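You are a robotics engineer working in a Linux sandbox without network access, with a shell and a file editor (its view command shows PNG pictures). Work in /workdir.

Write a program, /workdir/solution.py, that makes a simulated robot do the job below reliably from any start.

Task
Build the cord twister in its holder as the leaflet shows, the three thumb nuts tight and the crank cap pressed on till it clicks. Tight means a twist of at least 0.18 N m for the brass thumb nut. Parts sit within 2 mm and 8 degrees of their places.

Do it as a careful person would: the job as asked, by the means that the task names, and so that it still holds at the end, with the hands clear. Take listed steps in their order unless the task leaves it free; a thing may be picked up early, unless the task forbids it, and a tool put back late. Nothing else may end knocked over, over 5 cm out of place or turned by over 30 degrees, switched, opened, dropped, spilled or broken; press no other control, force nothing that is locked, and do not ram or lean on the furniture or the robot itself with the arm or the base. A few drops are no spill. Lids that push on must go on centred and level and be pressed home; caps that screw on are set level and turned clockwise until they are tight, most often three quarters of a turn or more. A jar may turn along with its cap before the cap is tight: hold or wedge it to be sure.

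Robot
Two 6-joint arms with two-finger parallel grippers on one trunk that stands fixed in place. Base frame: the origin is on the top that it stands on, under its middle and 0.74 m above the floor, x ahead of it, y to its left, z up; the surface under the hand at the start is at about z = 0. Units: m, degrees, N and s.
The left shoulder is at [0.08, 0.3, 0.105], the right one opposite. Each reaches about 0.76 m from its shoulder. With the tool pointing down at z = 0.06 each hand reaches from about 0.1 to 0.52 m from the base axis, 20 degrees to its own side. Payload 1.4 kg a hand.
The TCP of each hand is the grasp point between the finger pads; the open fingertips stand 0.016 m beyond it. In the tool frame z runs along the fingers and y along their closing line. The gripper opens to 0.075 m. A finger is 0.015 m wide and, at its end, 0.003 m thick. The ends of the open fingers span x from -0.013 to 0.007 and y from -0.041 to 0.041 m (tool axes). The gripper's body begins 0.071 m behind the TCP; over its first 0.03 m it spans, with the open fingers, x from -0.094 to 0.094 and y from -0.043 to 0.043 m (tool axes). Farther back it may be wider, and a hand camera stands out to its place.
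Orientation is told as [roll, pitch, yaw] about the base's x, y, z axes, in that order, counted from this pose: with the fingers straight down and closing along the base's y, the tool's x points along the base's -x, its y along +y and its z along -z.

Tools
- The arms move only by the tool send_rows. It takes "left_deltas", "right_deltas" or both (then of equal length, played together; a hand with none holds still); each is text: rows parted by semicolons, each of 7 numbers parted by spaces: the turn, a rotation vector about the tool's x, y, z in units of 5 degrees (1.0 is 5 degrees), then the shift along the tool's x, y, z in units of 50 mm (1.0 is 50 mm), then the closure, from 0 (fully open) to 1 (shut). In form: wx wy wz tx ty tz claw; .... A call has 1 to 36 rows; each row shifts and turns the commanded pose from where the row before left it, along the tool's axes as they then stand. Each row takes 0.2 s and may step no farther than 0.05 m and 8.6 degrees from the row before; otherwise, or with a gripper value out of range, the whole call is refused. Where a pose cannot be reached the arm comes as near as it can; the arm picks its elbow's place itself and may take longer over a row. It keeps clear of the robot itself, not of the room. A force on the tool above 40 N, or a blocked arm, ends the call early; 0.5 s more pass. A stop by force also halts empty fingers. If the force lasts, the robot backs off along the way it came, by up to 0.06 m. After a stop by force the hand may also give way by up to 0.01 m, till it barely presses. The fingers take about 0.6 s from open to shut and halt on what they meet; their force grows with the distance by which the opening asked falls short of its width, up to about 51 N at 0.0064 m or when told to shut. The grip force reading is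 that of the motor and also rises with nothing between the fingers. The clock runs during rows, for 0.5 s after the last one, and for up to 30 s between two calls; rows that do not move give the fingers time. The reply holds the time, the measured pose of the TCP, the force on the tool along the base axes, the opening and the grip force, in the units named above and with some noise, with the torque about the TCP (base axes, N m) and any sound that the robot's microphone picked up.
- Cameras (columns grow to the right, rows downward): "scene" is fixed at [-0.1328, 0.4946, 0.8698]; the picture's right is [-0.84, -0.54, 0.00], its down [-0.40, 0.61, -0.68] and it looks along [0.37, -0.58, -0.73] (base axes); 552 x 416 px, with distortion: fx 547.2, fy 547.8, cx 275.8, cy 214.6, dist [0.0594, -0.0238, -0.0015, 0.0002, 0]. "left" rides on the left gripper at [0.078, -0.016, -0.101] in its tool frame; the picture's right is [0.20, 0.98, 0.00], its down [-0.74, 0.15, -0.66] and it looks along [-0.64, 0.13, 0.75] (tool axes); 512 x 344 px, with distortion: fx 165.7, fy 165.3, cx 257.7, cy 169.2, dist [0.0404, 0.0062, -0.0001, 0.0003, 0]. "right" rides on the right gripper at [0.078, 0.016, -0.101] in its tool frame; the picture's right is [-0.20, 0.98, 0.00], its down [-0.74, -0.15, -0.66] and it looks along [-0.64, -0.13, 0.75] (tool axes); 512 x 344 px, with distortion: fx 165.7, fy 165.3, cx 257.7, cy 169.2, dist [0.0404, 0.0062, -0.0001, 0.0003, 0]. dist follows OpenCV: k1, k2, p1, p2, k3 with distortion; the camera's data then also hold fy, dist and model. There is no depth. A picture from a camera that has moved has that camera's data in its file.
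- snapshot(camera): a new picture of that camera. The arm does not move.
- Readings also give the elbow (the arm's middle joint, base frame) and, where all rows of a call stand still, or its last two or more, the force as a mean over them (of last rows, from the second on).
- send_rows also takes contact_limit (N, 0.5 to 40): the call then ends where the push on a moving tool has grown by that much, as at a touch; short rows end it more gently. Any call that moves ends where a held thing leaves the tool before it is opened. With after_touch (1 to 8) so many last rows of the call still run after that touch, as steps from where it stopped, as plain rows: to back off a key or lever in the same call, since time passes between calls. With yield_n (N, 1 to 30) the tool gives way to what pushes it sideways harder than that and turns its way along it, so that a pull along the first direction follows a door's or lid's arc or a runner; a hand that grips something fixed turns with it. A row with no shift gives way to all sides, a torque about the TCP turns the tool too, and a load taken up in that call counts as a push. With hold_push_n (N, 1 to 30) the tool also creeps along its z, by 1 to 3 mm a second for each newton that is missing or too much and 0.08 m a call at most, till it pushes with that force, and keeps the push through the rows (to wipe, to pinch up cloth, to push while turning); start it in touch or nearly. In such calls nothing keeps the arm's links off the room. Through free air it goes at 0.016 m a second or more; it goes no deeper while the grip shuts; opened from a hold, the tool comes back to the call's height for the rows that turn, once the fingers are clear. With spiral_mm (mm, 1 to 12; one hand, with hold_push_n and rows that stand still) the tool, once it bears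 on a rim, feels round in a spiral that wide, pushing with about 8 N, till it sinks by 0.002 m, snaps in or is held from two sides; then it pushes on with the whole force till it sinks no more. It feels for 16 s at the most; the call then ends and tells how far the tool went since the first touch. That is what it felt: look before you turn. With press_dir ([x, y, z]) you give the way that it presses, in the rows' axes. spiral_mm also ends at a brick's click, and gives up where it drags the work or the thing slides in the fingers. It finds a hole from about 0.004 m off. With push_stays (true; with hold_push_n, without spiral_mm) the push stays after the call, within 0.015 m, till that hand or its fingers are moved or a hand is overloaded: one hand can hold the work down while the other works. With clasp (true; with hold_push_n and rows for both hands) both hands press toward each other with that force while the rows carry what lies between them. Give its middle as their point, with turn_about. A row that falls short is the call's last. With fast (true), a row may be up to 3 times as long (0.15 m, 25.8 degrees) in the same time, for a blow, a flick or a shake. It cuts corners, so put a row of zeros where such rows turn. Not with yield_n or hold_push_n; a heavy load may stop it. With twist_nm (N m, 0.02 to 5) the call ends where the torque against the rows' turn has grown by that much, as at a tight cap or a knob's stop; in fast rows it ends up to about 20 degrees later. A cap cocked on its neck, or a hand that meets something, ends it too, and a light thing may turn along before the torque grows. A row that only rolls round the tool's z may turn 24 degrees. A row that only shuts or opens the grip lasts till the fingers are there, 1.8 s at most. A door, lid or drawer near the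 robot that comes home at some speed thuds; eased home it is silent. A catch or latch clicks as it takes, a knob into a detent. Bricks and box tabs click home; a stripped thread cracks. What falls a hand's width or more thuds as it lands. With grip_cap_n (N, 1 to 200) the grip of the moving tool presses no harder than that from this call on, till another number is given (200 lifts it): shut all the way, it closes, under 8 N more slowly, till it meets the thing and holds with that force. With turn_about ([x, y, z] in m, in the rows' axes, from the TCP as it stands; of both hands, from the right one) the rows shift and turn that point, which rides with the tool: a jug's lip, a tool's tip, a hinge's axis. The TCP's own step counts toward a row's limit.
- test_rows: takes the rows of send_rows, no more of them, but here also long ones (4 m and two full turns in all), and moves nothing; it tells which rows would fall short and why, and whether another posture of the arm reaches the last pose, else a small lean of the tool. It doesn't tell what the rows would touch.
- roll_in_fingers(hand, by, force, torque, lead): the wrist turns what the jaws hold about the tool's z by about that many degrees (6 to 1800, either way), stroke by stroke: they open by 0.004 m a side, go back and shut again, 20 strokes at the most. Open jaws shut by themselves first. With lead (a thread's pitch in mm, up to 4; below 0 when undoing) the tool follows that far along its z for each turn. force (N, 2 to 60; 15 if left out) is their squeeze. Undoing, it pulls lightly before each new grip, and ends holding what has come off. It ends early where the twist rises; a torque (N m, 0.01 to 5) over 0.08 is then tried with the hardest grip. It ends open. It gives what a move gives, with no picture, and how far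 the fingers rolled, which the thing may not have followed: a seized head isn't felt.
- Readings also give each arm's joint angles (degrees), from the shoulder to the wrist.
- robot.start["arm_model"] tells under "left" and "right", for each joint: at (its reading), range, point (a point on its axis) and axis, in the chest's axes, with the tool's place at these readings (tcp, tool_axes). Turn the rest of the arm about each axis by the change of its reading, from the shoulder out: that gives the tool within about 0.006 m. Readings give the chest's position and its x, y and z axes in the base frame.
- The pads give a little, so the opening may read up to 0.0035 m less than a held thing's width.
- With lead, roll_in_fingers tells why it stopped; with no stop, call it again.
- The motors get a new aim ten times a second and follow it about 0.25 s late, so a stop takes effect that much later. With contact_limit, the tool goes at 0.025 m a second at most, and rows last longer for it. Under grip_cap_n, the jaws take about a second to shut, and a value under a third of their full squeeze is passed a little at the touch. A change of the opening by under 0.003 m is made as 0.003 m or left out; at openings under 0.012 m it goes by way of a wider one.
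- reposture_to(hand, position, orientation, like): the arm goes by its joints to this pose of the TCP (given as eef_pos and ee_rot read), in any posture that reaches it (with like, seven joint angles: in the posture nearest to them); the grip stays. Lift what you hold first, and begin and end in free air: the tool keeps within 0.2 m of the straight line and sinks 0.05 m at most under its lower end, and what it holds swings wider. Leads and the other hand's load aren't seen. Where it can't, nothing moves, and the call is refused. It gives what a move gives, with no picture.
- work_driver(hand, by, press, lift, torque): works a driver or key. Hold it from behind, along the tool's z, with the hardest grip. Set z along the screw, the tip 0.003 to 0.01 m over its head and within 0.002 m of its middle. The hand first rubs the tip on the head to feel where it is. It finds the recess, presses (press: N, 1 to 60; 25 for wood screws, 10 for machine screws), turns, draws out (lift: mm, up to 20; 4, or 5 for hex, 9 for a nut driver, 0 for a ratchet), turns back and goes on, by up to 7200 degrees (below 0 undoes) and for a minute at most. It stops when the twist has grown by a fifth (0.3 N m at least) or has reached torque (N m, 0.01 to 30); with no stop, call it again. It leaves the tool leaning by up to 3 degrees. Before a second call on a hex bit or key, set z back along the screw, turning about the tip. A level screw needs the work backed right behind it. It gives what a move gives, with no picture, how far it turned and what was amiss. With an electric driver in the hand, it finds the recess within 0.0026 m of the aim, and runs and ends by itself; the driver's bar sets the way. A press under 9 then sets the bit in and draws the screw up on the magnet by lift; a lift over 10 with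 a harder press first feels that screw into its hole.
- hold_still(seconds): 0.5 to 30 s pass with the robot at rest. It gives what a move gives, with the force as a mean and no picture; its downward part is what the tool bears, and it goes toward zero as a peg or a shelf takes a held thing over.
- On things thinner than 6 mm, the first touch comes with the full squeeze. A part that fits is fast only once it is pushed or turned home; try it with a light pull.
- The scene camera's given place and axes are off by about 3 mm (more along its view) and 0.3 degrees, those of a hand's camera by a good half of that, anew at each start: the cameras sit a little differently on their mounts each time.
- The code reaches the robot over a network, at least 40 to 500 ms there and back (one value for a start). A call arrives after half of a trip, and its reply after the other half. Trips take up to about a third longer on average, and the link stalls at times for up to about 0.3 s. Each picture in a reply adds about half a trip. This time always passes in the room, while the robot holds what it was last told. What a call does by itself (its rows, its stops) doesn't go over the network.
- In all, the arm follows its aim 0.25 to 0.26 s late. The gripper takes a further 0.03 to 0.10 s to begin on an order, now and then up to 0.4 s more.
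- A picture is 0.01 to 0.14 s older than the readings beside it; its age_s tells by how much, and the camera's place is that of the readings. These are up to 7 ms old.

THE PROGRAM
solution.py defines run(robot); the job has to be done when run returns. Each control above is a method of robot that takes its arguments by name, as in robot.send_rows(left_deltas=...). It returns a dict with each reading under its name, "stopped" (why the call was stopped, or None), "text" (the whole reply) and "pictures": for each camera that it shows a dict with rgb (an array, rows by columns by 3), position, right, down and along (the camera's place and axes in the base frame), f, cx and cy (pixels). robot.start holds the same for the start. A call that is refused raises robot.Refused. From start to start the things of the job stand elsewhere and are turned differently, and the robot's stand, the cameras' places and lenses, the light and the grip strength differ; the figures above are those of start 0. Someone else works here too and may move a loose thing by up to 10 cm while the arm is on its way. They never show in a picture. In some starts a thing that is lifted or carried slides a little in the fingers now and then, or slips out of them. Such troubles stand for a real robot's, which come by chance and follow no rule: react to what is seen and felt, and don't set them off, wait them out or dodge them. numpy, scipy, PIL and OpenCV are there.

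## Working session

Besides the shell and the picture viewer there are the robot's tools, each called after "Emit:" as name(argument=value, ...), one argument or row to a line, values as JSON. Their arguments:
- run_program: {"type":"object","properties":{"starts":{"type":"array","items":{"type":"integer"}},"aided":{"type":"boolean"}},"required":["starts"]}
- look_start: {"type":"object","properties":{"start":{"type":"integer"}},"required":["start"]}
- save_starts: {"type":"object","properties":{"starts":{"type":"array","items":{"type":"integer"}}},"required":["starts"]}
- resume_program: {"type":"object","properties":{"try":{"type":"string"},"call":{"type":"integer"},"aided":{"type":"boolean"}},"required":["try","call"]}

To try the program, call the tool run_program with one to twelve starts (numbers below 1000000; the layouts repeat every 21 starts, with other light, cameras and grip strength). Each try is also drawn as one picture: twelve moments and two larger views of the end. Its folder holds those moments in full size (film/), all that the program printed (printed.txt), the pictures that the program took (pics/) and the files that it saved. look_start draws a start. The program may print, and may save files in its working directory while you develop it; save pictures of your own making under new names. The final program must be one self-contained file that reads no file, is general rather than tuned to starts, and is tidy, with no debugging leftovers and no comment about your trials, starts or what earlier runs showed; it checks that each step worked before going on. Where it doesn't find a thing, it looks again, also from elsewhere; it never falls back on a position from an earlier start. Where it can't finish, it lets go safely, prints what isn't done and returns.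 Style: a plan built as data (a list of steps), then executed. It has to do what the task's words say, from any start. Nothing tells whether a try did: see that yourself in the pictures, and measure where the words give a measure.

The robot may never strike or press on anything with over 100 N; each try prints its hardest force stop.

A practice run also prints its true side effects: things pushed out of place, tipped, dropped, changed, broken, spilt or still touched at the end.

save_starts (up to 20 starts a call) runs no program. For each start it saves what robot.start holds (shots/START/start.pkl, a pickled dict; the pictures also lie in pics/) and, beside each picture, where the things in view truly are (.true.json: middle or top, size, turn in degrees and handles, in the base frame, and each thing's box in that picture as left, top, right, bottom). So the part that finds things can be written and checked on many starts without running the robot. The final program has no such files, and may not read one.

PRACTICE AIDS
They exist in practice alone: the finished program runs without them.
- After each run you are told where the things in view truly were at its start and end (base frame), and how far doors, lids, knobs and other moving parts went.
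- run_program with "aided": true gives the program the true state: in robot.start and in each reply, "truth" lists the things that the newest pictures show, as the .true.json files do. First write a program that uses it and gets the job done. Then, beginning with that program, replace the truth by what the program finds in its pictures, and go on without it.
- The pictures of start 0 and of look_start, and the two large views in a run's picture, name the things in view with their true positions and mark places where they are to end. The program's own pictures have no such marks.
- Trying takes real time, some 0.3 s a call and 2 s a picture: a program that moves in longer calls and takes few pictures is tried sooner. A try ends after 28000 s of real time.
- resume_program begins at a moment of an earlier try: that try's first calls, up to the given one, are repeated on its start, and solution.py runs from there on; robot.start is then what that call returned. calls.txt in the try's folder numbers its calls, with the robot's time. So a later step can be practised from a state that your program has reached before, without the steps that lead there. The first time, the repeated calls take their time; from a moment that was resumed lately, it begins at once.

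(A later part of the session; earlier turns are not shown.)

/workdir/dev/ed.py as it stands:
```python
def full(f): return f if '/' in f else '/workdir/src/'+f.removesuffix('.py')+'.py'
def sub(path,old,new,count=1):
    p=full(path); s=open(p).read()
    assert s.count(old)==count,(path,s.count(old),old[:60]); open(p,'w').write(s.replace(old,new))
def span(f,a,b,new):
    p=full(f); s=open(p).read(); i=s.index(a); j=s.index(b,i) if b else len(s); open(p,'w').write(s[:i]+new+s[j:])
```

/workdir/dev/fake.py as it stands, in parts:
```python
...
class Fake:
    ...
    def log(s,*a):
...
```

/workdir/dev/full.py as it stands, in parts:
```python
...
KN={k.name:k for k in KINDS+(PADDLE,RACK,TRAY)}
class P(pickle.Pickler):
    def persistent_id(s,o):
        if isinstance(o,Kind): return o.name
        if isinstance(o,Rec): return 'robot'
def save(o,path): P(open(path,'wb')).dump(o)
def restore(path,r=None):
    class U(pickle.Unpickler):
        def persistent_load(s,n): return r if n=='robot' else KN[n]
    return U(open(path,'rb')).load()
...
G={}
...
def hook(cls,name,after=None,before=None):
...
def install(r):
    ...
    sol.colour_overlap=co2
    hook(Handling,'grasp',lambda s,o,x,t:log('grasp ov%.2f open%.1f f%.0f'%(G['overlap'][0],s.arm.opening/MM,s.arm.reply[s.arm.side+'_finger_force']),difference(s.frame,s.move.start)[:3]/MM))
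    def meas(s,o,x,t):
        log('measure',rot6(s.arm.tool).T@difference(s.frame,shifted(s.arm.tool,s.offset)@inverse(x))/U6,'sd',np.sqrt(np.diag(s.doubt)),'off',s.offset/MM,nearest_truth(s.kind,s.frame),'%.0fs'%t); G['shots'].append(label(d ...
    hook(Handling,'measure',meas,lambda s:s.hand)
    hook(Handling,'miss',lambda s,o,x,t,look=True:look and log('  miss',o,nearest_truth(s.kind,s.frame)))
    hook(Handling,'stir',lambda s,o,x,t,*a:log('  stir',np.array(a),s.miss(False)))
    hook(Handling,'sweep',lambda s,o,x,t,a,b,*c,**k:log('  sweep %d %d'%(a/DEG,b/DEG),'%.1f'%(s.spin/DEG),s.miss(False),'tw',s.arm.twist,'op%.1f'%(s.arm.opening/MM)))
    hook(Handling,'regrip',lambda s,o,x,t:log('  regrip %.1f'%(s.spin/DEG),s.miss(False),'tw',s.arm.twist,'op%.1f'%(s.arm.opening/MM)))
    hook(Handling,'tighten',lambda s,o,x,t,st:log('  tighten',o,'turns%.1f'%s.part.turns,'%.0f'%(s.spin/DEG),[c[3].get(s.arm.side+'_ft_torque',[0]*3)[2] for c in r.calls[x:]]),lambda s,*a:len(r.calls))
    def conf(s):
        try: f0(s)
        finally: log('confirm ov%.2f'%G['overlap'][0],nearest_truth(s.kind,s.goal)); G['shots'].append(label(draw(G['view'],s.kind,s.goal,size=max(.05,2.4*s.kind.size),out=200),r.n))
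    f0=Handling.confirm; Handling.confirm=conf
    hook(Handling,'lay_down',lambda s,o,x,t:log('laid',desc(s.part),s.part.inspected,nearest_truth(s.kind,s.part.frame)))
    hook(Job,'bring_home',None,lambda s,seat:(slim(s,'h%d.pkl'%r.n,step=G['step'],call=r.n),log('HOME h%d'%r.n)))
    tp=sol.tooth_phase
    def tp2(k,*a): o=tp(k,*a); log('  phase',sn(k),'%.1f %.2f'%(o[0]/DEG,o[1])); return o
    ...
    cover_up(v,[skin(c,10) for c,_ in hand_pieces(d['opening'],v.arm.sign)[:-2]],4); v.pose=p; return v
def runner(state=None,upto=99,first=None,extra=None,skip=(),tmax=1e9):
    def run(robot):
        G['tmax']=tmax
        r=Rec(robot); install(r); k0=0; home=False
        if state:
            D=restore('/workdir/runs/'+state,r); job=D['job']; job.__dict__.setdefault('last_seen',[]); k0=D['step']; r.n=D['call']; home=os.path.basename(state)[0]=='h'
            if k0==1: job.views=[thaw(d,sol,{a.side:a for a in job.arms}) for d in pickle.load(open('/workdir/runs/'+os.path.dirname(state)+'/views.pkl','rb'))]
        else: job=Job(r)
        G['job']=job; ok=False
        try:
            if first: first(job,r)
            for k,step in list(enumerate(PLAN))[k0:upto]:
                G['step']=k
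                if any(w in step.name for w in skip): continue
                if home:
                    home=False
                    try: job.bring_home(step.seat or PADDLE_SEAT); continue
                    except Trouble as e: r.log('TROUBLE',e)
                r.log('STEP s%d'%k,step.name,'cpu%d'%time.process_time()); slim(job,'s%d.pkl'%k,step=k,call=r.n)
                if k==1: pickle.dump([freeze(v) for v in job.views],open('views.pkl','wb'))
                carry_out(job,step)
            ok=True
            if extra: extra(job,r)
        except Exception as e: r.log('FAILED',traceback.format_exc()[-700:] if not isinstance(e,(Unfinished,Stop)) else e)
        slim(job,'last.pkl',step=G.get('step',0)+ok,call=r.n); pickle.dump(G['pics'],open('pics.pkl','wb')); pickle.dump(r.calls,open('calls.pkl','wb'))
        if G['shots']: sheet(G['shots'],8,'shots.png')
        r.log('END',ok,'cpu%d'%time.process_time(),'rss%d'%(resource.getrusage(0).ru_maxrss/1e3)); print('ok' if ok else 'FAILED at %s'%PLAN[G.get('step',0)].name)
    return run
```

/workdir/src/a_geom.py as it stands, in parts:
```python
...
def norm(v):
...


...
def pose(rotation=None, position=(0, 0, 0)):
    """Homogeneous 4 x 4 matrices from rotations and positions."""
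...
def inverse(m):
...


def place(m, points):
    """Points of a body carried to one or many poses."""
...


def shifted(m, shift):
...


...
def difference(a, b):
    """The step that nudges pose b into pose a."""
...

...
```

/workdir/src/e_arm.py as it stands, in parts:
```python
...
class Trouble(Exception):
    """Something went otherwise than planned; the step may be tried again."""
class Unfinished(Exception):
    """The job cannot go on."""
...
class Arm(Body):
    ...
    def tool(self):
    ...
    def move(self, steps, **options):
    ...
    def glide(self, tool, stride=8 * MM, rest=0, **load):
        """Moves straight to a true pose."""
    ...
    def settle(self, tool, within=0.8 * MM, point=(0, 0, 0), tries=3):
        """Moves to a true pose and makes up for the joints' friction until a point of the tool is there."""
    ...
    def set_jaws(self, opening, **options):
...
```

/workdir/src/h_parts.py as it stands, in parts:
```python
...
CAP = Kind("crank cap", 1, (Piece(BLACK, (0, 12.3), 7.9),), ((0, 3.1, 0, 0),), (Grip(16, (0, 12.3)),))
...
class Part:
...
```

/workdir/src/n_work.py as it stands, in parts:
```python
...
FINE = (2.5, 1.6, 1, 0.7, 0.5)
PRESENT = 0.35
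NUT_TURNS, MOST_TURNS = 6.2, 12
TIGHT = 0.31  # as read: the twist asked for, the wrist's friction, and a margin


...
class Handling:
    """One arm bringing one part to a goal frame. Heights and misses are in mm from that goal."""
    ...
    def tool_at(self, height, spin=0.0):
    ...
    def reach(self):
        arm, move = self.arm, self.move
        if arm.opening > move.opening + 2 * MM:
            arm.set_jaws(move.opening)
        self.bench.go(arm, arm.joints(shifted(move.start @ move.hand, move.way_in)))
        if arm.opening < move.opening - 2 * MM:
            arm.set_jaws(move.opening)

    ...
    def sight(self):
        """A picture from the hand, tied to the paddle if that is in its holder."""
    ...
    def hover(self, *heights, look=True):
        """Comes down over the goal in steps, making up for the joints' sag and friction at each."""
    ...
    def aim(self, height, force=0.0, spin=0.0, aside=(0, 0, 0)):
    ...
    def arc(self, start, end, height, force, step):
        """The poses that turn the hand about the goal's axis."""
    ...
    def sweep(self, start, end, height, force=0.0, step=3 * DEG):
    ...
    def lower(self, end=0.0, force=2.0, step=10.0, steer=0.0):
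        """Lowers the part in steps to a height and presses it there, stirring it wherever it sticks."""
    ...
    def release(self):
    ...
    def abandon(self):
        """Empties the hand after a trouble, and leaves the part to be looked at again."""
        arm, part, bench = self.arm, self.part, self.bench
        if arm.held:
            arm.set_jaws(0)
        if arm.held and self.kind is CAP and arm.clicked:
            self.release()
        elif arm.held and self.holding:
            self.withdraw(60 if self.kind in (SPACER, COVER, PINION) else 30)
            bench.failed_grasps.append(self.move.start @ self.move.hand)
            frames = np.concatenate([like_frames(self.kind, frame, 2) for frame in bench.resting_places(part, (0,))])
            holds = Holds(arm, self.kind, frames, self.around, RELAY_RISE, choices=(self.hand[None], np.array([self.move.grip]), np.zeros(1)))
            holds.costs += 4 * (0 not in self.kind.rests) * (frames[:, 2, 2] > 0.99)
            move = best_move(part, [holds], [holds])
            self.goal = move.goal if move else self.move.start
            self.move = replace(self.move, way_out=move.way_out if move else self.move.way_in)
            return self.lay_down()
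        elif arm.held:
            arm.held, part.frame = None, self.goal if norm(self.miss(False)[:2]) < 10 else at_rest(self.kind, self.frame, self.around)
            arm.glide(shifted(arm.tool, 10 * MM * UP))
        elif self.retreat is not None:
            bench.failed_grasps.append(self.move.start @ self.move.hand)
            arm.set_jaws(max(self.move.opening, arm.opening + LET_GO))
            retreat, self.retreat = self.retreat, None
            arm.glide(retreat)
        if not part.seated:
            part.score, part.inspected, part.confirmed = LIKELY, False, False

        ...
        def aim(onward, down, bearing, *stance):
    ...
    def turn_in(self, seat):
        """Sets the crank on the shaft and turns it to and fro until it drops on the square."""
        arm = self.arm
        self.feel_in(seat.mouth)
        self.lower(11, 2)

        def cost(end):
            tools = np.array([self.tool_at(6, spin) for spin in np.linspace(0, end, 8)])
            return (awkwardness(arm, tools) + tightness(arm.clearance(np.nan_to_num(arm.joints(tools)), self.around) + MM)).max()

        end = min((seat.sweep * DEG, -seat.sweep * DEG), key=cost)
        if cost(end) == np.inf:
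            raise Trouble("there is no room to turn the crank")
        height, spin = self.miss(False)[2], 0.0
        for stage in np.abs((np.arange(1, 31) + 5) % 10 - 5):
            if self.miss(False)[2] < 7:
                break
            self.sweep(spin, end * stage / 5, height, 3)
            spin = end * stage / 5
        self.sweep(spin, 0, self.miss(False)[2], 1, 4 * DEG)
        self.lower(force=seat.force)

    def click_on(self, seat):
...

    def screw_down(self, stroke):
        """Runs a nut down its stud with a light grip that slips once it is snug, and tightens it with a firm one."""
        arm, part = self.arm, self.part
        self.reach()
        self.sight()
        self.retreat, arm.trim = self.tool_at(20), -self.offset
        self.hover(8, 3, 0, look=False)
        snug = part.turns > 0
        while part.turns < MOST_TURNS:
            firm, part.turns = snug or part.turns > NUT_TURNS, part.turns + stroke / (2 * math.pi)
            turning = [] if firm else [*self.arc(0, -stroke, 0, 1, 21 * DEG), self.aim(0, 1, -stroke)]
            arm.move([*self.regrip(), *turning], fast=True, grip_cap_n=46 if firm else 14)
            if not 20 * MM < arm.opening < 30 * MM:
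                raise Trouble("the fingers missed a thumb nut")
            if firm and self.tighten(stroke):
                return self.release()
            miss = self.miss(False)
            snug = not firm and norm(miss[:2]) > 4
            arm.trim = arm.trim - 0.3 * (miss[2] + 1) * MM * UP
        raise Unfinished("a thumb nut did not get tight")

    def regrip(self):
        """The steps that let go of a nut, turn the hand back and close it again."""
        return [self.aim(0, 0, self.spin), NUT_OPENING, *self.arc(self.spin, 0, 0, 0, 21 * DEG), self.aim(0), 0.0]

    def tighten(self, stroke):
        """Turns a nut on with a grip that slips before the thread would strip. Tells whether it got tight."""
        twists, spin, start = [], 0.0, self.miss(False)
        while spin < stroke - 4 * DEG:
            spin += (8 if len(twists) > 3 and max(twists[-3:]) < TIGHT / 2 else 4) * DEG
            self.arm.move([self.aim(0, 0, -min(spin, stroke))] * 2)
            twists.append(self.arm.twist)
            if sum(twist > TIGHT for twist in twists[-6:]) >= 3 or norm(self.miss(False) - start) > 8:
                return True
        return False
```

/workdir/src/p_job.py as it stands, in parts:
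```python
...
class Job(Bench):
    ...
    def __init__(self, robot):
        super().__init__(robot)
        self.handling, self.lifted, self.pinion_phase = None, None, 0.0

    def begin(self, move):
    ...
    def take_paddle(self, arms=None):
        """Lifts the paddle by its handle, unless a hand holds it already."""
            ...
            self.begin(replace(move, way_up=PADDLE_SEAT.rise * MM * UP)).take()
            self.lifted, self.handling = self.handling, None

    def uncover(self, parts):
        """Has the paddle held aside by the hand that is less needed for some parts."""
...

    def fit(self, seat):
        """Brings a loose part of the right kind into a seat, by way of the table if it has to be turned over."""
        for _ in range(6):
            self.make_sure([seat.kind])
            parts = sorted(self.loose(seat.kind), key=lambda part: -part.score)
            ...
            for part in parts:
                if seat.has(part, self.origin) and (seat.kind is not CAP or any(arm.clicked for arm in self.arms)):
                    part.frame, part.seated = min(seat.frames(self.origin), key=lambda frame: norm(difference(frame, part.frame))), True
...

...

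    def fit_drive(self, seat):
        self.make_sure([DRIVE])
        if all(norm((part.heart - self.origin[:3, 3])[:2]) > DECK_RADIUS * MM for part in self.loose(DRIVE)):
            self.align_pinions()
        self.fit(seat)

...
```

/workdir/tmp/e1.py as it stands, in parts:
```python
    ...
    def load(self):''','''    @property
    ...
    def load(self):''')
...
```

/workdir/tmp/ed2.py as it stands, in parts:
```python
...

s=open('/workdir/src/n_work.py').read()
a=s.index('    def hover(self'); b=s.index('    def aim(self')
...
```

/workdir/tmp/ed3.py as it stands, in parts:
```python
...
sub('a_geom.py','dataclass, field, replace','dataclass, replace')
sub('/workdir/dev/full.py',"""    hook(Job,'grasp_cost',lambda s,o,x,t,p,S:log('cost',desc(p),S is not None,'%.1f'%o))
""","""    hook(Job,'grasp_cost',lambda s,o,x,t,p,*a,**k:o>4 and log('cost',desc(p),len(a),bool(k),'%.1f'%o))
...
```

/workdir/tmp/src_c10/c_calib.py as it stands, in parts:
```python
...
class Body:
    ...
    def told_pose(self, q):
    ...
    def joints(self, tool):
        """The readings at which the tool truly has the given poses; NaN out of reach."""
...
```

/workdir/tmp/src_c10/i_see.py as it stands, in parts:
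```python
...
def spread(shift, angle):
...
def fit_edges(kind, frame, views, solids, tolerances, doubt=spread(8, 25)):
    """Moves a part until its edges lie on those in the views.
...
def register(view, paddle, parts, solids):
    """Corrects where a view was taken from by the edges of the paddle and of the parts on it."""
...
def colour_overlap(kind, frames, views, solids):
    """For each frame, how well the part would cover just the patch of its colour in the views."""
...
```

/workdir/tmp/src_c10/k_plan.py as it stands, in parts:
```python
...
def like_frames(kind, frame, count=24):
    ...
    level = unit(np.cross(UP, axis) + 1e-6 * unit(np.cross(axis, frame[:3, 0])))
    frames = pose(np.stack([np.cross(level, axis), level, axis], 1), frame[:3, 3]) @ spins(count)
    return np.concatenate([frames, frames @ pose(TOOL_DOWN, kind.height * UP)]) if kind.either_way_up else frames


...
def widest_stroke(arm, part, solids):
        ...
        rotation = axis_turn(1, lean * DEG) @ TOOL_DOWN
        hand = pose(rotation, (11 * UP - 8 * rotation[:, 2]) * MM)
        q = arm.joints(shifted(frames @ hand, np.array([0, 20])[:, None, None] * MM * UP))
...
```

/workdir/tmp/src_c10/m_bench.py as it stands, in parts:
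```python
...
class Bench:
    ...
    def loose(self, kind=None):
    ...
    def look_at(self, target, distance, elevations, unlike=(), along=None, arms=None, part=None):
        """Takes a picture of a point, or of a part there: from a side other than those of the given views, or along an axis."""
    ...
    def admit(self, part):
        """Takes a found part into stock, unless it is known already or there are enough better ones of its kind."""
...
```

```bash
cd /workdir; cat > tmp/t103.py <<'E'
import sys;sys.path.insert(0,'/workdir/dev')
from full import *
for s in (89,95,88,90,101,85,94,97,93):
    run='runs/045_start%d'%s
    L=pickle.load(open(run+'/pics.pkl','rb')); n0=restore(run+'/s23.pkl')['call']; n1=restore(run+'/s24.pkl')['call']; job=restore(run+'/last.pkl')['job']
    o=[]
    for d in L:
        if d['call']>n0:
            for t in d['truth'] or []:
                if t['name']=='twister crank' and t['centre'][2]>.11: o.append((d['call'],(t['yaw'],t['tilt'],t['centre'])))
    o=[x for x in o if x[0]<n1][-1:]+[x for x in o if x[0]==n1]+o[-1:]
    last={t['name']:t for d in L for t in d['truth'] or []}
    print(s,' '.join('%d:%s'%x for k,x in enumerate(o)),[(last[k]['centre'],last[k]['yaw'],last[k]['tilt']) for k in('drive gear','crank cap')],os.popen('grep -h "sweep 0" %s/out.txt | tail -1'%run).read().split()[2:5])
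E
OMP_NUM_THREADS=1 python tmp/t103.py; ls runs/045_start95; cat runs/045_start95/printed.txt | tail -5
```

```text
89 831:(-90.0, 1, [0.348, -0.08, 0.13]) 835:(-93.0, 5, [0.347, -0.082, 0.128]) 863:(-92.0, 3, [0.347, -0.081, 0.129]) [([0.348, -0.056, 0.091], -2.0, 1), ([0.348, -0.057, 0.13], -101.0, 1)] ['sweep', '0', '-20']
95 1020:(-92.0, 1, [0.347, -0.079, 0.13]) 1024:(-96.0, 5, [0.345, -0.081, 0.129]) 1057:(-97.0, 3, [0.345, -0.08, 0.129]) [([0.347, -0.055, 0.091], -7.0, 1), ([0.347, -0.056, 0.13], 54.0, 1)] ['sweep', '0', '-20']
88 798:(-90.0, 0, [0.348, -0.18, 0.13]) 802:(-94.0, 5, [0.346, -0.181, 0.128]) 851:(-94.0, 3, [0.346, -0.181, 0.129]) [([0.348, -0.156, 0.091], 86.0, 1), ([0.348, -0.157, 0.13], -85.0, 1)] ['sweep', '0', '-20']
90 849:(-91.0, 1, [0.347, -0.079, 0.13]) 853:(-95.0, 5, [0.346, -0.081, 0.129]) 882:(-94.0, 3, [0.346, -0.081, 0.129]) [([0.348, -0.056, 0.091], 176.0, 1), ([0.348, -0.056, 0.13], 27.0, 1)] ['sweep', '0', '-20']
101 884:(-90.0, 1, [0.348, -0.079, 0.131]) 888:(-95.0, 5, [0.346, -0.082, 0.128]) 916:(-95.0, 4, [0.346, -0.081, 0.129]) [([0.348, -0.056, 0.091], 85.0, 1), ([0.348, -0.057, 0.13], -88.0, 2)] ['sweep', '0', '-20']
85 825:(-91.0, 1, [0.348, -0.079, 0.13]) 829:(-95.0, 4, [0.346, -0.08, 0.129]) 864:(-95.0, 3, [0.346, -0.08, 0.129]) [([0.348, -0.056, 0.091], 85.0, 0), ([0.348, -0.056, 0.129], -131.0, 1)] ['sweep', '0', '-20']
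94 701:(-91.0, 2, [0.348, -0.18, 0.129]) 705:(-90.0, 5, [0.347, -0.181, 0.129]) 798:(-89.0, 3, [0.348, -0.18, 0.129]) [([0.348, -0.156, 0.091], 91.0, 1), ([0.348, -0.156, 0.13], -94.0, 1)] ['sweep', '0', '20']
97 913:(-90.0, 1, [0.348, -0.129, 0.13]) 917:(-92.0, 4, [0.348, -0.13, 0.129]) 953:(-93.0, 3, [0.347, -0.13, 0.129]) [([0.348, -0.105, 0.091], 177.0, 1), ([0.348, -0.106, 0.13], 113.0, 1)] ['sweep', '0', '-20']
93 832:(-90.0, 2, [0.347, -0.078, 0.131]) 836:(-95.0, 4, [0.346, -0.08, 0.129]) 901:(-95.0, 2, [0.346, -0.08, 0.129]) [([0.348, -0.056, 0.091], -95.0, 0), ([0.348, -0.056, 0.129], -75.0, 0)] ['sweep', '0', '-20']
calls.pkl
calls.txt
film
film.png
h1038.pkl
h226.pkl
h252.pkl
h278.pkl
h354.pkl
h420.pkl
h474.pkl
h534.pkl
h587.pkl
h620.pkl
h648.pkl
h676.pkl
h726.pkl
h758.pkl
h784.pkl
h999.pkl
last.pkl
out.txt
pics
pics.pkl
printed.txt
s0.pkl
s1.pkl
s10.pkl
s11.pkl
s12.pkl
s13.pkl
s14.pkl
s15.pkl
s16.pkl
s17.pkl
s18.pkl
s19.pkl
s2.pkl
s20.pkl
s21.pkl
s22.pkl
s23.pkl
s24.pkl
s25.pkl
s3.pkl
s4.pkl
s5.pkl
s6.pkl
s7.pkl
s8.pkl
s9.pkl
shots.png
solution.py
views.pkl
ok
```

```bash
cd /workdir; rm -rf tmp/src_c11; cp -r src tmp/src_c11; cat > tmp/e1.py <<'E'
import sys;sys.path.insert(0,'/workdir/dev')
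from ed import *
sub('n_work','''NUT_TURNS, MOST_TURNS = 6.2, 12
''','''NUT_TURNS, MOST_TURNS = 6.2, 12
CRANK_PLAY = 3.5 * DEG
''')
sub('n_work','''        self.bench.go(arm, arm.joints(shifted(move.start @ move.hand, move.way_in)))
''','''        before = shifted(move.start @ move.hand, move.way_in)
        self.bench.go(arm, arm.joints(before))
        if norm(difference(arm.tool, before)[:3]) > 4 * MM:
            arm.settle(before, 2.5 * MM, tries=2)
''')
sub('n_work','''            retreat, self.retreat = self.retreat, None
            arm.glide(retreat)
''','''            retreat, self.retreat, arm.trim = pose(arm.tool[:3, :3], self.retreat[:3, 3]), None, np.zeros(3)
            arm.glide(retreat)
''')
sub('n_work','''        self.sweep(spin, 0, self.miss(False)[2], 1, 4 * DEG)
        self.lower(force=seat.force)
''','''        self.sweep(spin, -2 * CRANK_PLAY, self.miss(False)[2], 1, 4 * DEG)
        self.sweep(-2 * CRANK_PLAY, CRANK_PLAY, self.miss(False)[2], 1)
        self.lower(force=seat.force)
''')
s=open('src/n_work.py').read(); k=s.index('    def screw_down(')
s=s[:k]+'''    def screw_down(self, stroke):
        """Runs a nut down its stud with a light grip, then turns it with a firm one until it is found tight twice running."""
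        arm, part = self.arm, self.part
        self.reach()
        self.sight()
        self.retreat, arm.trim = self.tool_at(20), arm.trim - self.offset
        self.hover(20, 8, 3, 0, look=False)
        tight = 0
        while tight < 2:
            if part.turns > MOST_TURNS:
                raise Unfinished("a thumb nut did not get tight")
            left = (NUT_TURNS - part.turns) * 2 * math.pi
            with self.gripping(14 if left > 20 * DEG else 46):
                if left > 20 * DEG:
                    part.turns += min(stroke, left) / (2 * math.pi)
                    arm.move(self.arc(0, -min(stroke, left), 0, 1, 21 * DEG), fast=True)
                else:
                    part.turns += 0.25
                    tight = tight + 1 if self.tighten(min(stroke, 75 * DEG) if tight else stroke) else 0
        self.release()

    @contextlib.contextmanager
    def gripping(self, squeeze):
        """Lets go of a nut, turns the hand back and grips the nut in the middle of the fingers, to turn it about its own axis."""
        arm, across = self.arm, self.tool_at(0)[:3, 1]
        for _ in range(4):
            back = [arm.aim(arm.tool @ pose(position=-arm.tool[:3, :3].T @ arm.trim)), NUT_OPENING, *self.arc(self.spin, 0, 0, 0, 21 * DEG)]
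            arm.move([*back, self.aim(0), self.aim(0), 0.0], fast=True, grip_cap_n=squeeze)
            miss = self.miss(False) * MM
            miss -= across * (miss @ across)
            arm.trim = arm.trim - 0.6 * miss
            if norm(miss) < 3 * MM:
                break
        if norm(miss) > 5 * MM or not 20 * MM < arm.opening < 30 * MM:
            raise Trouble("the fingers missed a thumb nut")
        trim, arm.trim, self.hand = arm.trim, -self.offset, inverse(self.goal) @ shifted(self.tool_at(0), miss)
        yield
        arm.trim, self.hand = trim, self.move.hand

    def tighten(self, stroke):
        """Turns a nut on with a grip that slips before the thread would strip. Tells whether it was tight."""
        twists, spin = [], 0.0
        while spin < stroke - 4 * DEG and norm(self.miss(False)) < 7:
            spin += (8 if len(twists) > 3 and max(twists[-3:]) < TIGHT / 2 else 4) * DEG
            self.arm.move([self.aim(0, 0, -min(spin, stroke))] * 2)
            twists.append(self.arm.twist)
            if sum(twist > TIGHT for twist in twists[-6:]) >= 3:
                return True
        return False
'''
open('src/n_work.py','w').write(s)
sub('n_work','''[arm.aim(arm.tool @ pose(position=-arm.tool[:3, :3].T @ arm.trim)), NUT_OPENING''','''[arm.told_pose(arm.q), NUT_OPENING''')
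sub('k_plan','(11 * UP - 8 * rotation[:, 2])','(13 * UP - 8 * rotation[:, 2])')
sub('p_job','''        self.handling, self.lifted, self.pinion_phase = None, None, 0.0
''','''        self.handling, self.lifted, self.pinion_phase, self.last_try = None, None, 0.0, (None, None)
''')
sub('p_job','''    def fit(self, seat):
        """Brings a loose part of the right kind into a seat, by way of the table if it has to be turned over."""
        for _ in range(6):
''','''    def filled(self, seat, goal):
        """Looks from several sides whether a part has got into its seat in spite of a trouble, and notes it if so."""
        kind, heart = seat.kind, place(goal, seat.kind.heart)
        part = min(self.loose(kind), key=lambda part: norm(part.heart - heart), default=None)
        if not part or norm(part.heart - heart) > kind.size:
            part = Part(kind, goal)
        views, solids = [], self.solids(part)
        for elevations in ((50, 80), (28, 50), (28, 60)):
            views += self.look_at(heart, 0.09 + 1.2 * kind.size, elevations, views, part=part)
        for view in views:
            register(view, self.origin, [], np.r_[solids, kind.solids(goal)])
        frame, edges, _ = fit_edges(kind, goal, views, solids, FINE, spread((1, 1, 3), 2))
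        overlap = colour_overlap(kind, frame[None], views, solids)[0]
        if overlap < PRESENT or (edges + overlap) / 2 < LIKELY or np.abs(frame - goal)[:3, 3].max() > 3.5 * MM:
            return False
        part.frame, part.score, part.seated = goal, 1, True
        if part not in self.parts:
            self.admit(part)
        return True

    def fit(self, seat):
        """Brings a loose part of the right kind into a seat, by way of the table if it has to be turned over."""
        home = seat.kind is not CAP or any(arm.clicked for arm in self.arms)
        if home and self.last_try[0] is seat and self.filled(*self.last_try):
            return
        for _ in range(6):
''')
sub('p_job','''seat.has(part, self.origin) and (seat.kind is not CAP or any(arm.clicked for arm in self.arms)):''','''home and seat.has(part, self.origin):''')
sub('p_job','''        handling = self.handling
        for tries_left''','''        handling = self.handling
        self.last_try = seat, handling.goal
        for tries_left''')
E
python tmp/e1.py; sed -n '/^def register/,/^def [a-z_]*(/p' src/*.py; grep -n "class Part" -A28 src/h_parts.py src/d_shapes.py | head -50
```

```text
def register(view, paddle, parts, solids):
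    """Corrects where a view was taken from by the edges of the paddle and of the parts on it."""
    told, hold = view.pose, np.linalg.inv(2 * view.arm.doubt(view.q))
    for tolerance in (2.5, 1.6, 1, 0.6, 0.5):
        equations = [paddle_equations(view, paddle, view.blocks(solids), tolerance)]
        for part in parts:
            rows, misses, points, _ = part_equations(part.kind, part.frame, view, solids, tolerance)
            equations.append((np.c_[-rows[:, :3], np.cross(rows[:, :3], points - view.eye)], misses))
        rows, misses = joined(equations)
        view.pose = nudged(view.pose, np.linalg.solve(hold + rows.T @ rows, hold @ difference(told, view.pose) + rows.T @ misses))


def colour_patch(view, middle, radius, colour, solids):
src/h_parts.py:142:class Part:
src/h_parts.py-143-    kind: Kind
src/h_parts.py-144-    frame: np.ndarray
src/h_parts.py-145-    score: float = 1.0
src/h_parts.py-146-    seated: bool = False
src/h_parts.py-147-    inspected: bool = False
src/h_parts.py-148-    confirmed: bool = False
src/h_parts.py-149-    turns: float = 0.0
src/h_parts.py-150-
src/h_parts.py-151-    @property
src/h_parts.py-152-    def solids(self):
src/h_parts.py-153-        return self.kind.solids(self.frame)
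src/h_parts.py-154-
src/h_parts.py-155-    @property
src/h_parts.py-156-    def heart(self):
src/h_parts.py-157-        return place(self.frame, self.kind.heart)
```

```bash
cd /workdir; cat > tmp/e2.py <<'E'
import sys;sys.path.insert(0,'/workdir/dev')
from ed import *
sub('p_job','''    def filled(self, seat, goal):
        """Looks from several sides whether a part has got into its seat in spite of a trouble, and notes it if so."""
        kind, heart = seat.kind, place(goal, seat.kind.heart)
''','''    def may_be_home(self, kind):
        return kind is not CAP or any(arm.clicked for arm in self.arms)

    def filled(self, seat):
        """Looks from several sides whether a part has got into its seat in spite of a trouble, and notes it if so."""
        (tried, goal), self.last_try = self.last_try, (None, None)
        if tried is not seat or not self.may_be_home(seat.kind):
            return False
        kind, heart = seat.kind, place(goal, seat.kind.heart)
''')
sub('p_job','''        home = seat.kind is not CAP or any(arm.clicked for arm in self.arms)
        if home and self.last_try[0] is seat and self.filled(*self.last_try):
''','''        if self.filled(seat):
''')
sub('p_job','if home and seat.has','if self.may_be_home(seat.kind) and seat.has')
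sub('p_job','''    def fit_drive(self, seat):
''','''    def fit_drive(self, seat):
        if self.filled(seat):
            return
''')
sub('n_work','''        if arm.held:
            arm.set_jaws(0)
        if arm.held and self.kind is CAP''','''        bench.failed_grasps.append(self.move.start @ self.move.hand)
        if arm.held:
            arm.set_jaws(0)
        if arm.held and self.kind is CAP''')
sub('n_work','''            bench.failed_grasps.append(self.move.start @ self.move.hand)
            frames =''','''            frames =''')
sub('n_work','''            bench.failed_grasps.append(self.move.start @ self.move.hand)
            arm.set_jaws(max''','''            arm.set_jaws(max''')
E
python tmp/e2.py; grep -n "failed" src/k_plan.py; cat dev/fake.py
```

```text
115:        """Makes tool poses near those of failed grasps dearer."""
116:        for failed in failures:
117:            near = inverse(failed) @ self.frames @ self.hands[:, None]
184:            holds.shun(bench.failed_grasps)
"dry runs without physics or pictures: python dev/fake.py BENCH[,BENCH..] seed drop_prob [v]"
import sys;sys.path.insert(0,'/workdir/dev')
from full import *
import types
class Fake:
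    class Refused(Exception): pass
    def __init__(s,b,seed,drop,verbose):
        s.start=b.start; s.rng=np.random.default_rng(seed); s.drop=drop; s.t=0; s.n=0; s.v=verbose; s.b=b; s.notes=[]
        s.true=[Part(PADDLE,b.origin.copy())]+true_parts(b.truth,b.M); s.fixed=b.room+b.supports; s.home=b.origin.copy()
        s.S={a.side:dict(a=a,cmd=a.told_pose(a.parked),op=.075,held=None,cap=200,fuse=None) for a in b.arms}
    def log(s,*a):
        if s.v or a[0] in('TROUBLE','HIT','DROP','FAILED','SHOVE'): print('%4d %5.0f'%(s.n,s.t),*a,flush=True)
    def solids(s,*wo): return np.array(sum((p.solids for p in s.true if p not in wo and not any(p is x['held'] for x in s.S.values())),s.fixed))
    def near(s,kind,p,r):
        c=[t for t in s.true if t.kind is kind and norm(t.heart-p)<r]; return min(c,key=lambda t:norm(t.heart-p)) if c else None
    def fall(s,p):
        for k in range(300):
            if p.kind is PADDLE: R=axis_turn(2,s.rng.normal(0,.2))@p.frame[:3,:3]
            else: R=axis_turn(2,s.rng.uniform(0,7))@(axis_turn(0,90*DEG*s.rng.choice((0,0,1,-1))) if p.kind is CRANK else axis_turn(1,s.rng.choice(p.kind.rests)*DEG))
            xy=p.heart*(1,1,0)+s.rng.normal(0,.025+k*.0003,3)*(1,1,0); F=pose(R,xy-R@p.kind.heart); S=s.solids(p)
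            top=.2-min(first_hits(S,xy+.2*UP,(xy-.8*UP)[None]).min(),.2) if s.rng.random()<.9 else .01*(signed_distance(S,xy+.005*UP).min()<0)
            F[2,3]+=top-place(F,p.kind.points)[:,2].min(); P=place(F,p.kind.points)
            if signed_distance(S,P).min()>-.5*MM and signed_distance(S,P[P[:,2]<top+MM]).min(1).max()<1.5*MM and xy[0]>.03 and top<.105: p.frame=F; return
    def send_rows(s,fast=False,grip_cap_n=None,**kw):
        (key,text),=kw.items(); side=key[:-7]; X=s.S[side]; a=X['a']; rows=np.array([r.split() for r in text.split(';')],float); s.n+=1; s.t+=.7; stopped=None; extra=''
        assert len(rows)<=36 and np.isfinite(rows).all() and norm(rows[:,:3]).max()*5<(25.8 if fast else 8.6) and norm(rows[:,3:6]).max()<1.001 and 0<=rows[:,6].min()<=rows[:,6].max()<=1
        X['cap']=grip_cap_n or X['cap']; Q=[]
        for v in rows:
            s.t+=.2; c=X['cmd']@pose(turn(v[:3]*ROW_TURN),v[3:6]*ROW_SHIFT); q=a.told_joints(c)
            if not a.slack(q)>-3*DEG: extra='out of reach'; s.log('TROUBLE','reach',q/DEG); break
            X['cmd']=c; tool=a.true_pose(q); want=(1-v[6])*.075
            if X['held']: X['held'].frame=tool@X['rel']
            if X['held'] and want>X['op']:
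                p=X['held']; X['held']=None; X['fuse']=None
                for seat in SEATS+(PADDLE_SEAT,):
                    F=min(seat.frames(s.home),key=lambda F:norm(difference(F,p.frame)))
                    if seat.kind is p.kind and norm((F-realigned(p.kind,F,p.frame))[:3,3]*(1,1,.4))<6*MM: p.frame=shifted(F,-5.5*MM*UP*(X['cap']<60 and p.kind is NUT)); break
                else:
                    if tilt_of(p.frame)>.02 or p.frame[2,3]<.05: p.frame=at_rest(p.kind,p.frame,s.solids(p))
            if not X['held'] and want<X['op'] and want==0:
                line=place(tool,np.array([[x,y,z] for y in np.arange(-X['op']/2,X['op']/2,.0005) for x in(-.005,0,.005) for z in(0,.005,.010,.014)]))
                for p in sorted(s.true,key=lambda p:-(signed_distance(p.solids,line).min(1)<0).sum()):
                    y=place(inverse(tool),line[signed_distance(p.solids,line).min(1)<0])[:,1]
                    if len(y): X.update(held=p,rel=inverse(tool)@p.frame,op=np.ptp(y)-.001,from_=p.heart,fuse=s.rng.uniform(.04,.25) if s.rng.random()<s.drop else None); break
            if not X['held']: X['op']=want
            Q.append(q)
            if X['held'] and X['fuse'] and norm(X['held'].heart-X['from_'])>X['fuse']:
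                p=X['held']; X.update(held=None,op=0,fuse=None); s.fall(p); s.log('DROP',desc(p)); stopped='stopped: the held thing left the tool'; break
        if X['held'] and X['held'].kind is CAP and X['held'].frame[2,3]<.123: extra+='\nheard: snap'
        if Q and len(rows)>1:
            S=s.solids(); room=a.clearance(np.array(Q),S,X['op'])
            if room.min()<-2.5*MM and not(X['held'] and len(rows)<20 and X['held'].heart[2]>.045):
                if X['op']==0 and not X['held']:
                    tip=place(tool,(0,0,.016)); p=min(s.true[1:],key=lambda p:norm(p.heart-tip)); way=unit((tool[:3,3]-a.true_pose(Q[0])[:3,3])*(1,1,0))
                    if norm((tool-a.true_pose(Q[0]))[:2,3])>.008 and norm(p.heart-tip)<.07: p.frame=at_rest(p.kind,shifted(p.frame,((tip-p.heart)@way+(p.kind.lead.span+4)*MM)*way),s.solids(p))
                else: s.log('HIT',side,'%.1f'%(room.min()/MM),len(rows),X['held'] and sn(X['held'].kind),loc(tool[:3,3]))
        c=X['cmd']; eu=Rotation.from_matrix(c[:3,:3]@TOOL_DOWN).as_euler('xyz',degrees=True)
        return {'stopped':stopped,'text':extra,side+'_eef_pos':c[:3,3],side+'_ee_rot':eu,side+'_opening':X['op'],side+'_ft_torque':[0,0,.45 if X['cap']==46 else .06],side+'_finger_force':50}
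W={}
def patch():
    def look(arm):
        W['r'].n+=1; v=View.__new__(View); v.arm=arm; v.q=arm.q; v.pose=arm.camera(arm.q); return v
    Arm.look=look; aim0=Arm.aim
    Arm.aim=lambda s,tool,push=(0,0,0),point=(0,0,0):(aim0(s,tool,push,point),aim0(s,shifted(tool,np.clip(push,-1.2,0)*MM)))[1]
    ti=Handling.turn_in; me=Handling.mesh_in
    def mesh(s,seat): s.hover(20,12); s.lower(force=3)
    object.__setattr__(DRIVE_SEAT,'method',mesh)
    def fe(kind,frame,views,solids,tol,doubt=None):
        t=W['r'].near(kind,place(frame,kind.heart),.012); return (t.frame.copy() if t else frame),.8*bool(t),spread(.4,.5)
    sol.fit_edges=fe; sol.register=lambda *a:None; sol.tooth_phase=lambda *a:(0.,1.)
    sol.colour_overlap=lambda kind,F,*a:np.array([.9*bool(W['r'].near(kind,place(F[0],kind.heart),.004))])
    sol.appraised=lambda kind,F,*a:Part(kind,*fe(kind,F,0,0,0)[:2]); sol.find_paddle=lambda *a:(W['r'].true[0].frame.copy(),1)
    def ident(colour,p,views,solids):
        c=[t for t in W['r'].true if t.kind.lead.colour==colour and norm(t.heart-p)<.025]
        if not c or not views: return Part([k for k in KINDS if k.lead.colour==colour][0],pose(position=p),0)
        t=min(c,key=lambda t:norm(t.heart-p)); return Part(t.kind,t.frame.copy(),.8)
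    sol.identify=ident
    def search(b,views):
        r=W['r']
        for t in r.true[1:]:
            if t.kind in b.missing() and sum(angle_between(t.heart-v.eye,v.pose[:3,2])<.9 and norm(t.heart-v.eye)<.4 and in_sight(r.solids(t),v.eye,t.heart[None],.002)[0] for v in views)>1: b.admit(Part(t.kind,t.frame.copy(),.8))
    Bench.search=search
    def mv(m): return m and '%s %s c%.1f g%s o%d to %s t%d'%(desc(m.part),m.arm.side,m.cost,m.grip.width,m.opening/MM,loc(m.goal[:3,3]),tilt_of(m.goal)/DEG)
    def pl(s,o,x,t,*a):
        W['r'].log('PLAN',mv(o[0]) or 'NONE '+desc(s.part),'direct' if o[1] else 'relay','%.0fs'%t); W['r'].notes.append(sn(s.kind)[:2]+('%.0f'%o[0].cost+'r'*(not o[1]) if o[0] else 'X'))
    hook(Planner,'towards',pl)
    hook(Planner,'shove',lambda s,o,x,t:W['r'].log('SHOVE',desc(s.part),o and (o[0].side,o[2]/MM),'%.0fs'%t))
    hook(Handling,'hold_aside',lambda s,o,x,t:W['r'].notes.append('LIFT'+s.arm.side[0]))
    hook(Handling,'screw_down',lambda s,o,x,t,a:W['r'].notes.append('%s%d'%(s.arm.side[0],a/DEG+.5)))
    sol.print=lambda *a:W['r'].log('TROUBLE',*a)
def dry(n,seed=0,drop=0,v=False):
    b=undump('/workdir/tmp/bench_%s.pkl'%n,views=False); b.__class__=Job; b.handling=b.lifted=None; b.pinion_phase=0; G['job']=b; r=W['r']=Fake(b,seed,drop,v); t0=time.process_time()
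    for a in b.arms: a.robot=r; a.read=a.command
    b.parts=[b.paddle]+[Part(t.kind,t.frame.copy(),.8) for t in r.true[1:]]; ok=True
    for step in PLAN[2:]:
        r.log('STEP',step.name)
        try: carry_out(b,step)
        except Exception as e: ok=False; r.log('FAILED',step.name,e if isinstance(e,Unfinished) else traceback.format_exc()[-900:]); save(dict(job=types.SimpleNamespace(),true=r.true),'/workdir/tmp/fake_last.pkl'); b.give_up(); break
    print('==',n,seed,ok,len(r.true)-1,'t%d cpu%d'%(r.t,time.process_time()-t0),*r.notes,flush=True); return b,r
if __name__=='__main__':
    patch()
    for n in sys.argv[1].split(','): dry(n,int(sys.argv[2]),float(sys.argv[3]),len(sys.argv)>4)
```

```bash
cd /workdir; cat > tmp/e3.py <<'E'
s=open('dev/full.py').read()
a=s.index("    hook(Handling,'regrip'"); b=s.index("    hook(Handling,'tighten'")
s=s[:a]+'''    g0=Handling.gripping
    @contextlib.contextmanager
    def g1(s,sq):
        n=r.n
        with g0(s,sq):
            m=(inverse(s.move.hand)@s.hand)[:3,3]/MM; k=r.n-n; yield
            log('  regrip x%d'%k,m,'trim',s.arm.trim/MM,'end %.0f'%(s.spin/DEG),s.miss(False),'tw',s.arm.twist,'op%.1f'%(s.arm.opening/MM))
    Handling.gripping=g1
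    hook(Job,'filled',lambda s,o,x,t,seat:x is seat and log('FILLED',o,'ov%.2f'%G['overlap'][0],G['fit'][1],(G['fit'][0]-seat.frames(s.origin)[0])[:3,3]/MM),lambda s,seat:s.last_try[0])
    fe=sol.fit_edges
    def fe2(*a): G['fit']=o=fe(*a); return o
    sol.fit_edges=fe2
'''+s[b:]
s=s.replace("job.__dict__.setdefault('last_seen',[]);","job.__dict__.setdefault('last_try',(None,None));")
s=s.replace("        if isinstance(o,Rec): return 'robot'","        if isinstance(o,Rec): return 'robot'\n        if isinstance(o,Seat): return 'seat%d'%[x is o for x in SEATS+(PADDLE_SEAT,)].index(True)")
s=s.replace("return r if n=='robot' else KN[n]","return r if n=='robot' else (SEATS+(PADDLE_SEAT,))[int(n[4:])] if n.startswith('seat') else KN[n]")
s=s.replace('''        if state:
            D=restore('/workdir/runs/'+state,r)''','''        state=states[min(states,key=lambda t:abs(t-robot.start['t']))] if isinstance(states,dict) else states
        if state:
            D=restore('/workdir/runs/'+state,r)''').replace("def runner(state=None,upto=99,first=None,extra=None,skip=(),tmax=1e9):\n","def runner(state=None,upto=99,first=None,extra=None,skip=(),tmax=1e9):\n    states=state\n")
open('dev/full.py','w').write(s)
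s=open('dev/fake.py').read().replace("b.pinion_phase=0;","b.pinion_phase=0; b.last_try=(None,None);"); open('dev/fake.py','w').write(s)
E
python tmp/e3.py; export OMP_NUM_THREADS=1 OPENBLAS_NUM_THREADS=1; (python dev/fake.py 42 1 0.1 > tmp/f1.txt 2>&1 &  python dev/fake.py 43 2 0.1 > tmp/f2.txt 2>&1; wait); cat tmp/f1.txt tmp/f2.txt
```

```text
== 42 1 True 16 t993 cpu56 bu-1r bu1 bu1 bu5 pi-0r pi2 pi0 pi1 dr1 sp-0 sp-0 sp-0 co-0 nu-0 nu-0 nu-0 r150 r210 r210 cr1r cr1 ca-0r ca4
  83   159 DROP bush[159  62   7] t180 s1.00
  83   159 TROUBLE bush 2: the right arm was stopped: the held thing left the tool
 133   233 SHOVE bush[ 15 167  51] t180 s0.80 ('left', array([-48.7,  11.5,   0. ])) 8s
 166   292 SHOVE bush[ 15 222  51] t180 s0.80 ('left', array([-41.9,  27.3,   0. ])) 6s
 200   359 SHOVE bush[ 15 167  51] t180 s0.80 ('right', array([45.8, 20.1,  0. ])) 5s
 206   380 TROUBLE bush 3: no good hold was found for a brass bush
 234   431 SHOVE bush[ 15 222  51] t180 s0.80 ('left', array([49.9,  2.9,  0. ])) 4s
 267   482 SHOVE bush[ 15 222  51] t180 s0.80 ('left', array([45.6, 20.6,  0. ])) 4s
 300   538 SHOVE bush[ 15 167  51] t180 s0.80 ('left', array([40.9, 28.8,  0. ])) 4s
 306   553 TROUBLE bush 3: no good hold was found for a brass bush
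 333   590 SHOVE bush[ 15 222  51] t180 s0.80 ('left', array([39.1, 31.2,  0. ])) 4s
 366   648 SHOVE bush[ 15 222  51] t180 s0.80 ('left', array([47.4, 15.8,  0. ])) 3s
 399   702 SHOVE bush[ 15 222  51] t180 s0.80 ('left', array([48. , 14.1,  0. ])) 4s
 405   717 TROUBLE bush 3: no good hold was found for a brass bush
 434   768 SHOVE bush[ 15 222  51] t180 s0.80 ('left', array([44. , 23.7,  0. ])) 4s
 467   821 SHOVE bush[ 15 222  51] t180 s0.80 ('left', array([49. ,  9.9,  0. ])) 3s
 500   875 SHOVE bush[ 15 222  51] t180 s0.80 ('left', array([-41.5,  27.9,   0. ])) 7s
 506   889 TROUBLE bush 3: no good hold was found for a brass bush
 534   937 SHOVE bush[ 15 167  51] t180 s0.80 ('left', array([41.5, 28. ,  0. ])) 4s
 567   995 SHOVE bush[ 15 222  51] t180 s0.80 ('left', array([49.6,  6.6,  0. ])) 4s
 600  1053 SHOVE bush[ 15 222  51] t180 s0.80 ('left', array([-48.8,  10.9,   0. ])) 8s
 606  1067 TROUBLE bush 3: no good hold was found for a brass bush
 633  1110 SHOVE bush[ 15 222  51] t180 s0.80 ('left', array([-48.6,  11.6,   0. ])) 8s
 666  1171 SHOVE bush[ 15 222  51] t180 s0.80 ('left', array([-47.3,  16.1,   0. ])) 6s
 684  1204 SHOVE bush[-32 239  12] t180 s0.80 ('right', array([-2.7, 49.9,  0. ])) 8s
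 710  1259 TROUBLE bush 3: no good hold was found for a brass bush
 710  1259 SHOVE bush[ 15 222  51] t180 s0.80 ('left', array([44.4, 23. ,  0. ])) 3s
 743  1314 SHOVE bush[ 15 222  51] t180 s0.80 ('left', array([-40.,  30.,   0.])) 6s
 777  1372 SHOVE bush[ 15 167  51] t180 s0.80 ('left', array([-39. ,  31.3,   0. ])) 8s
 811  1439 TROUBLE bush 3: no good hold was found for a brass bush
 811  1439 SHOVE bush[ 15 167  51] t180 s0.80 ('left', array([-43.9, -24. ,   0. ])) 4s
 859  1521 SHOVE bush[ 15 222  51] t180 s0.80 ('left', array([48.6, 11.7,  0. ])) 3s
 892  1574 SHOVE bush[ 15 222  51] t180 s0.80 ('left', array([49.1,  9.5,  0. ])) 4s
 898  1591 TROUBLE bush 3: no good hold was found for a brass bush
 898  1591 FAILED bush 3 it went wrong too often
== 43 2 False 16 t1595 cpu389 LIFTl nu1r bu4 bu3 bu1 bu7r buX bu3r buX bu5r buX bu3r buX bu3r buX bu3r buX bu3r buX bu4r buX bu3r buX bu2r buX bu3r buX bu3r buX bu4r buX bu3r buX bu2r buX bu4r buX bu4r buX buX bu4r buX bu3r buX bu5r buX bu4r buX bu3r bu2r buX bu2r buX
```

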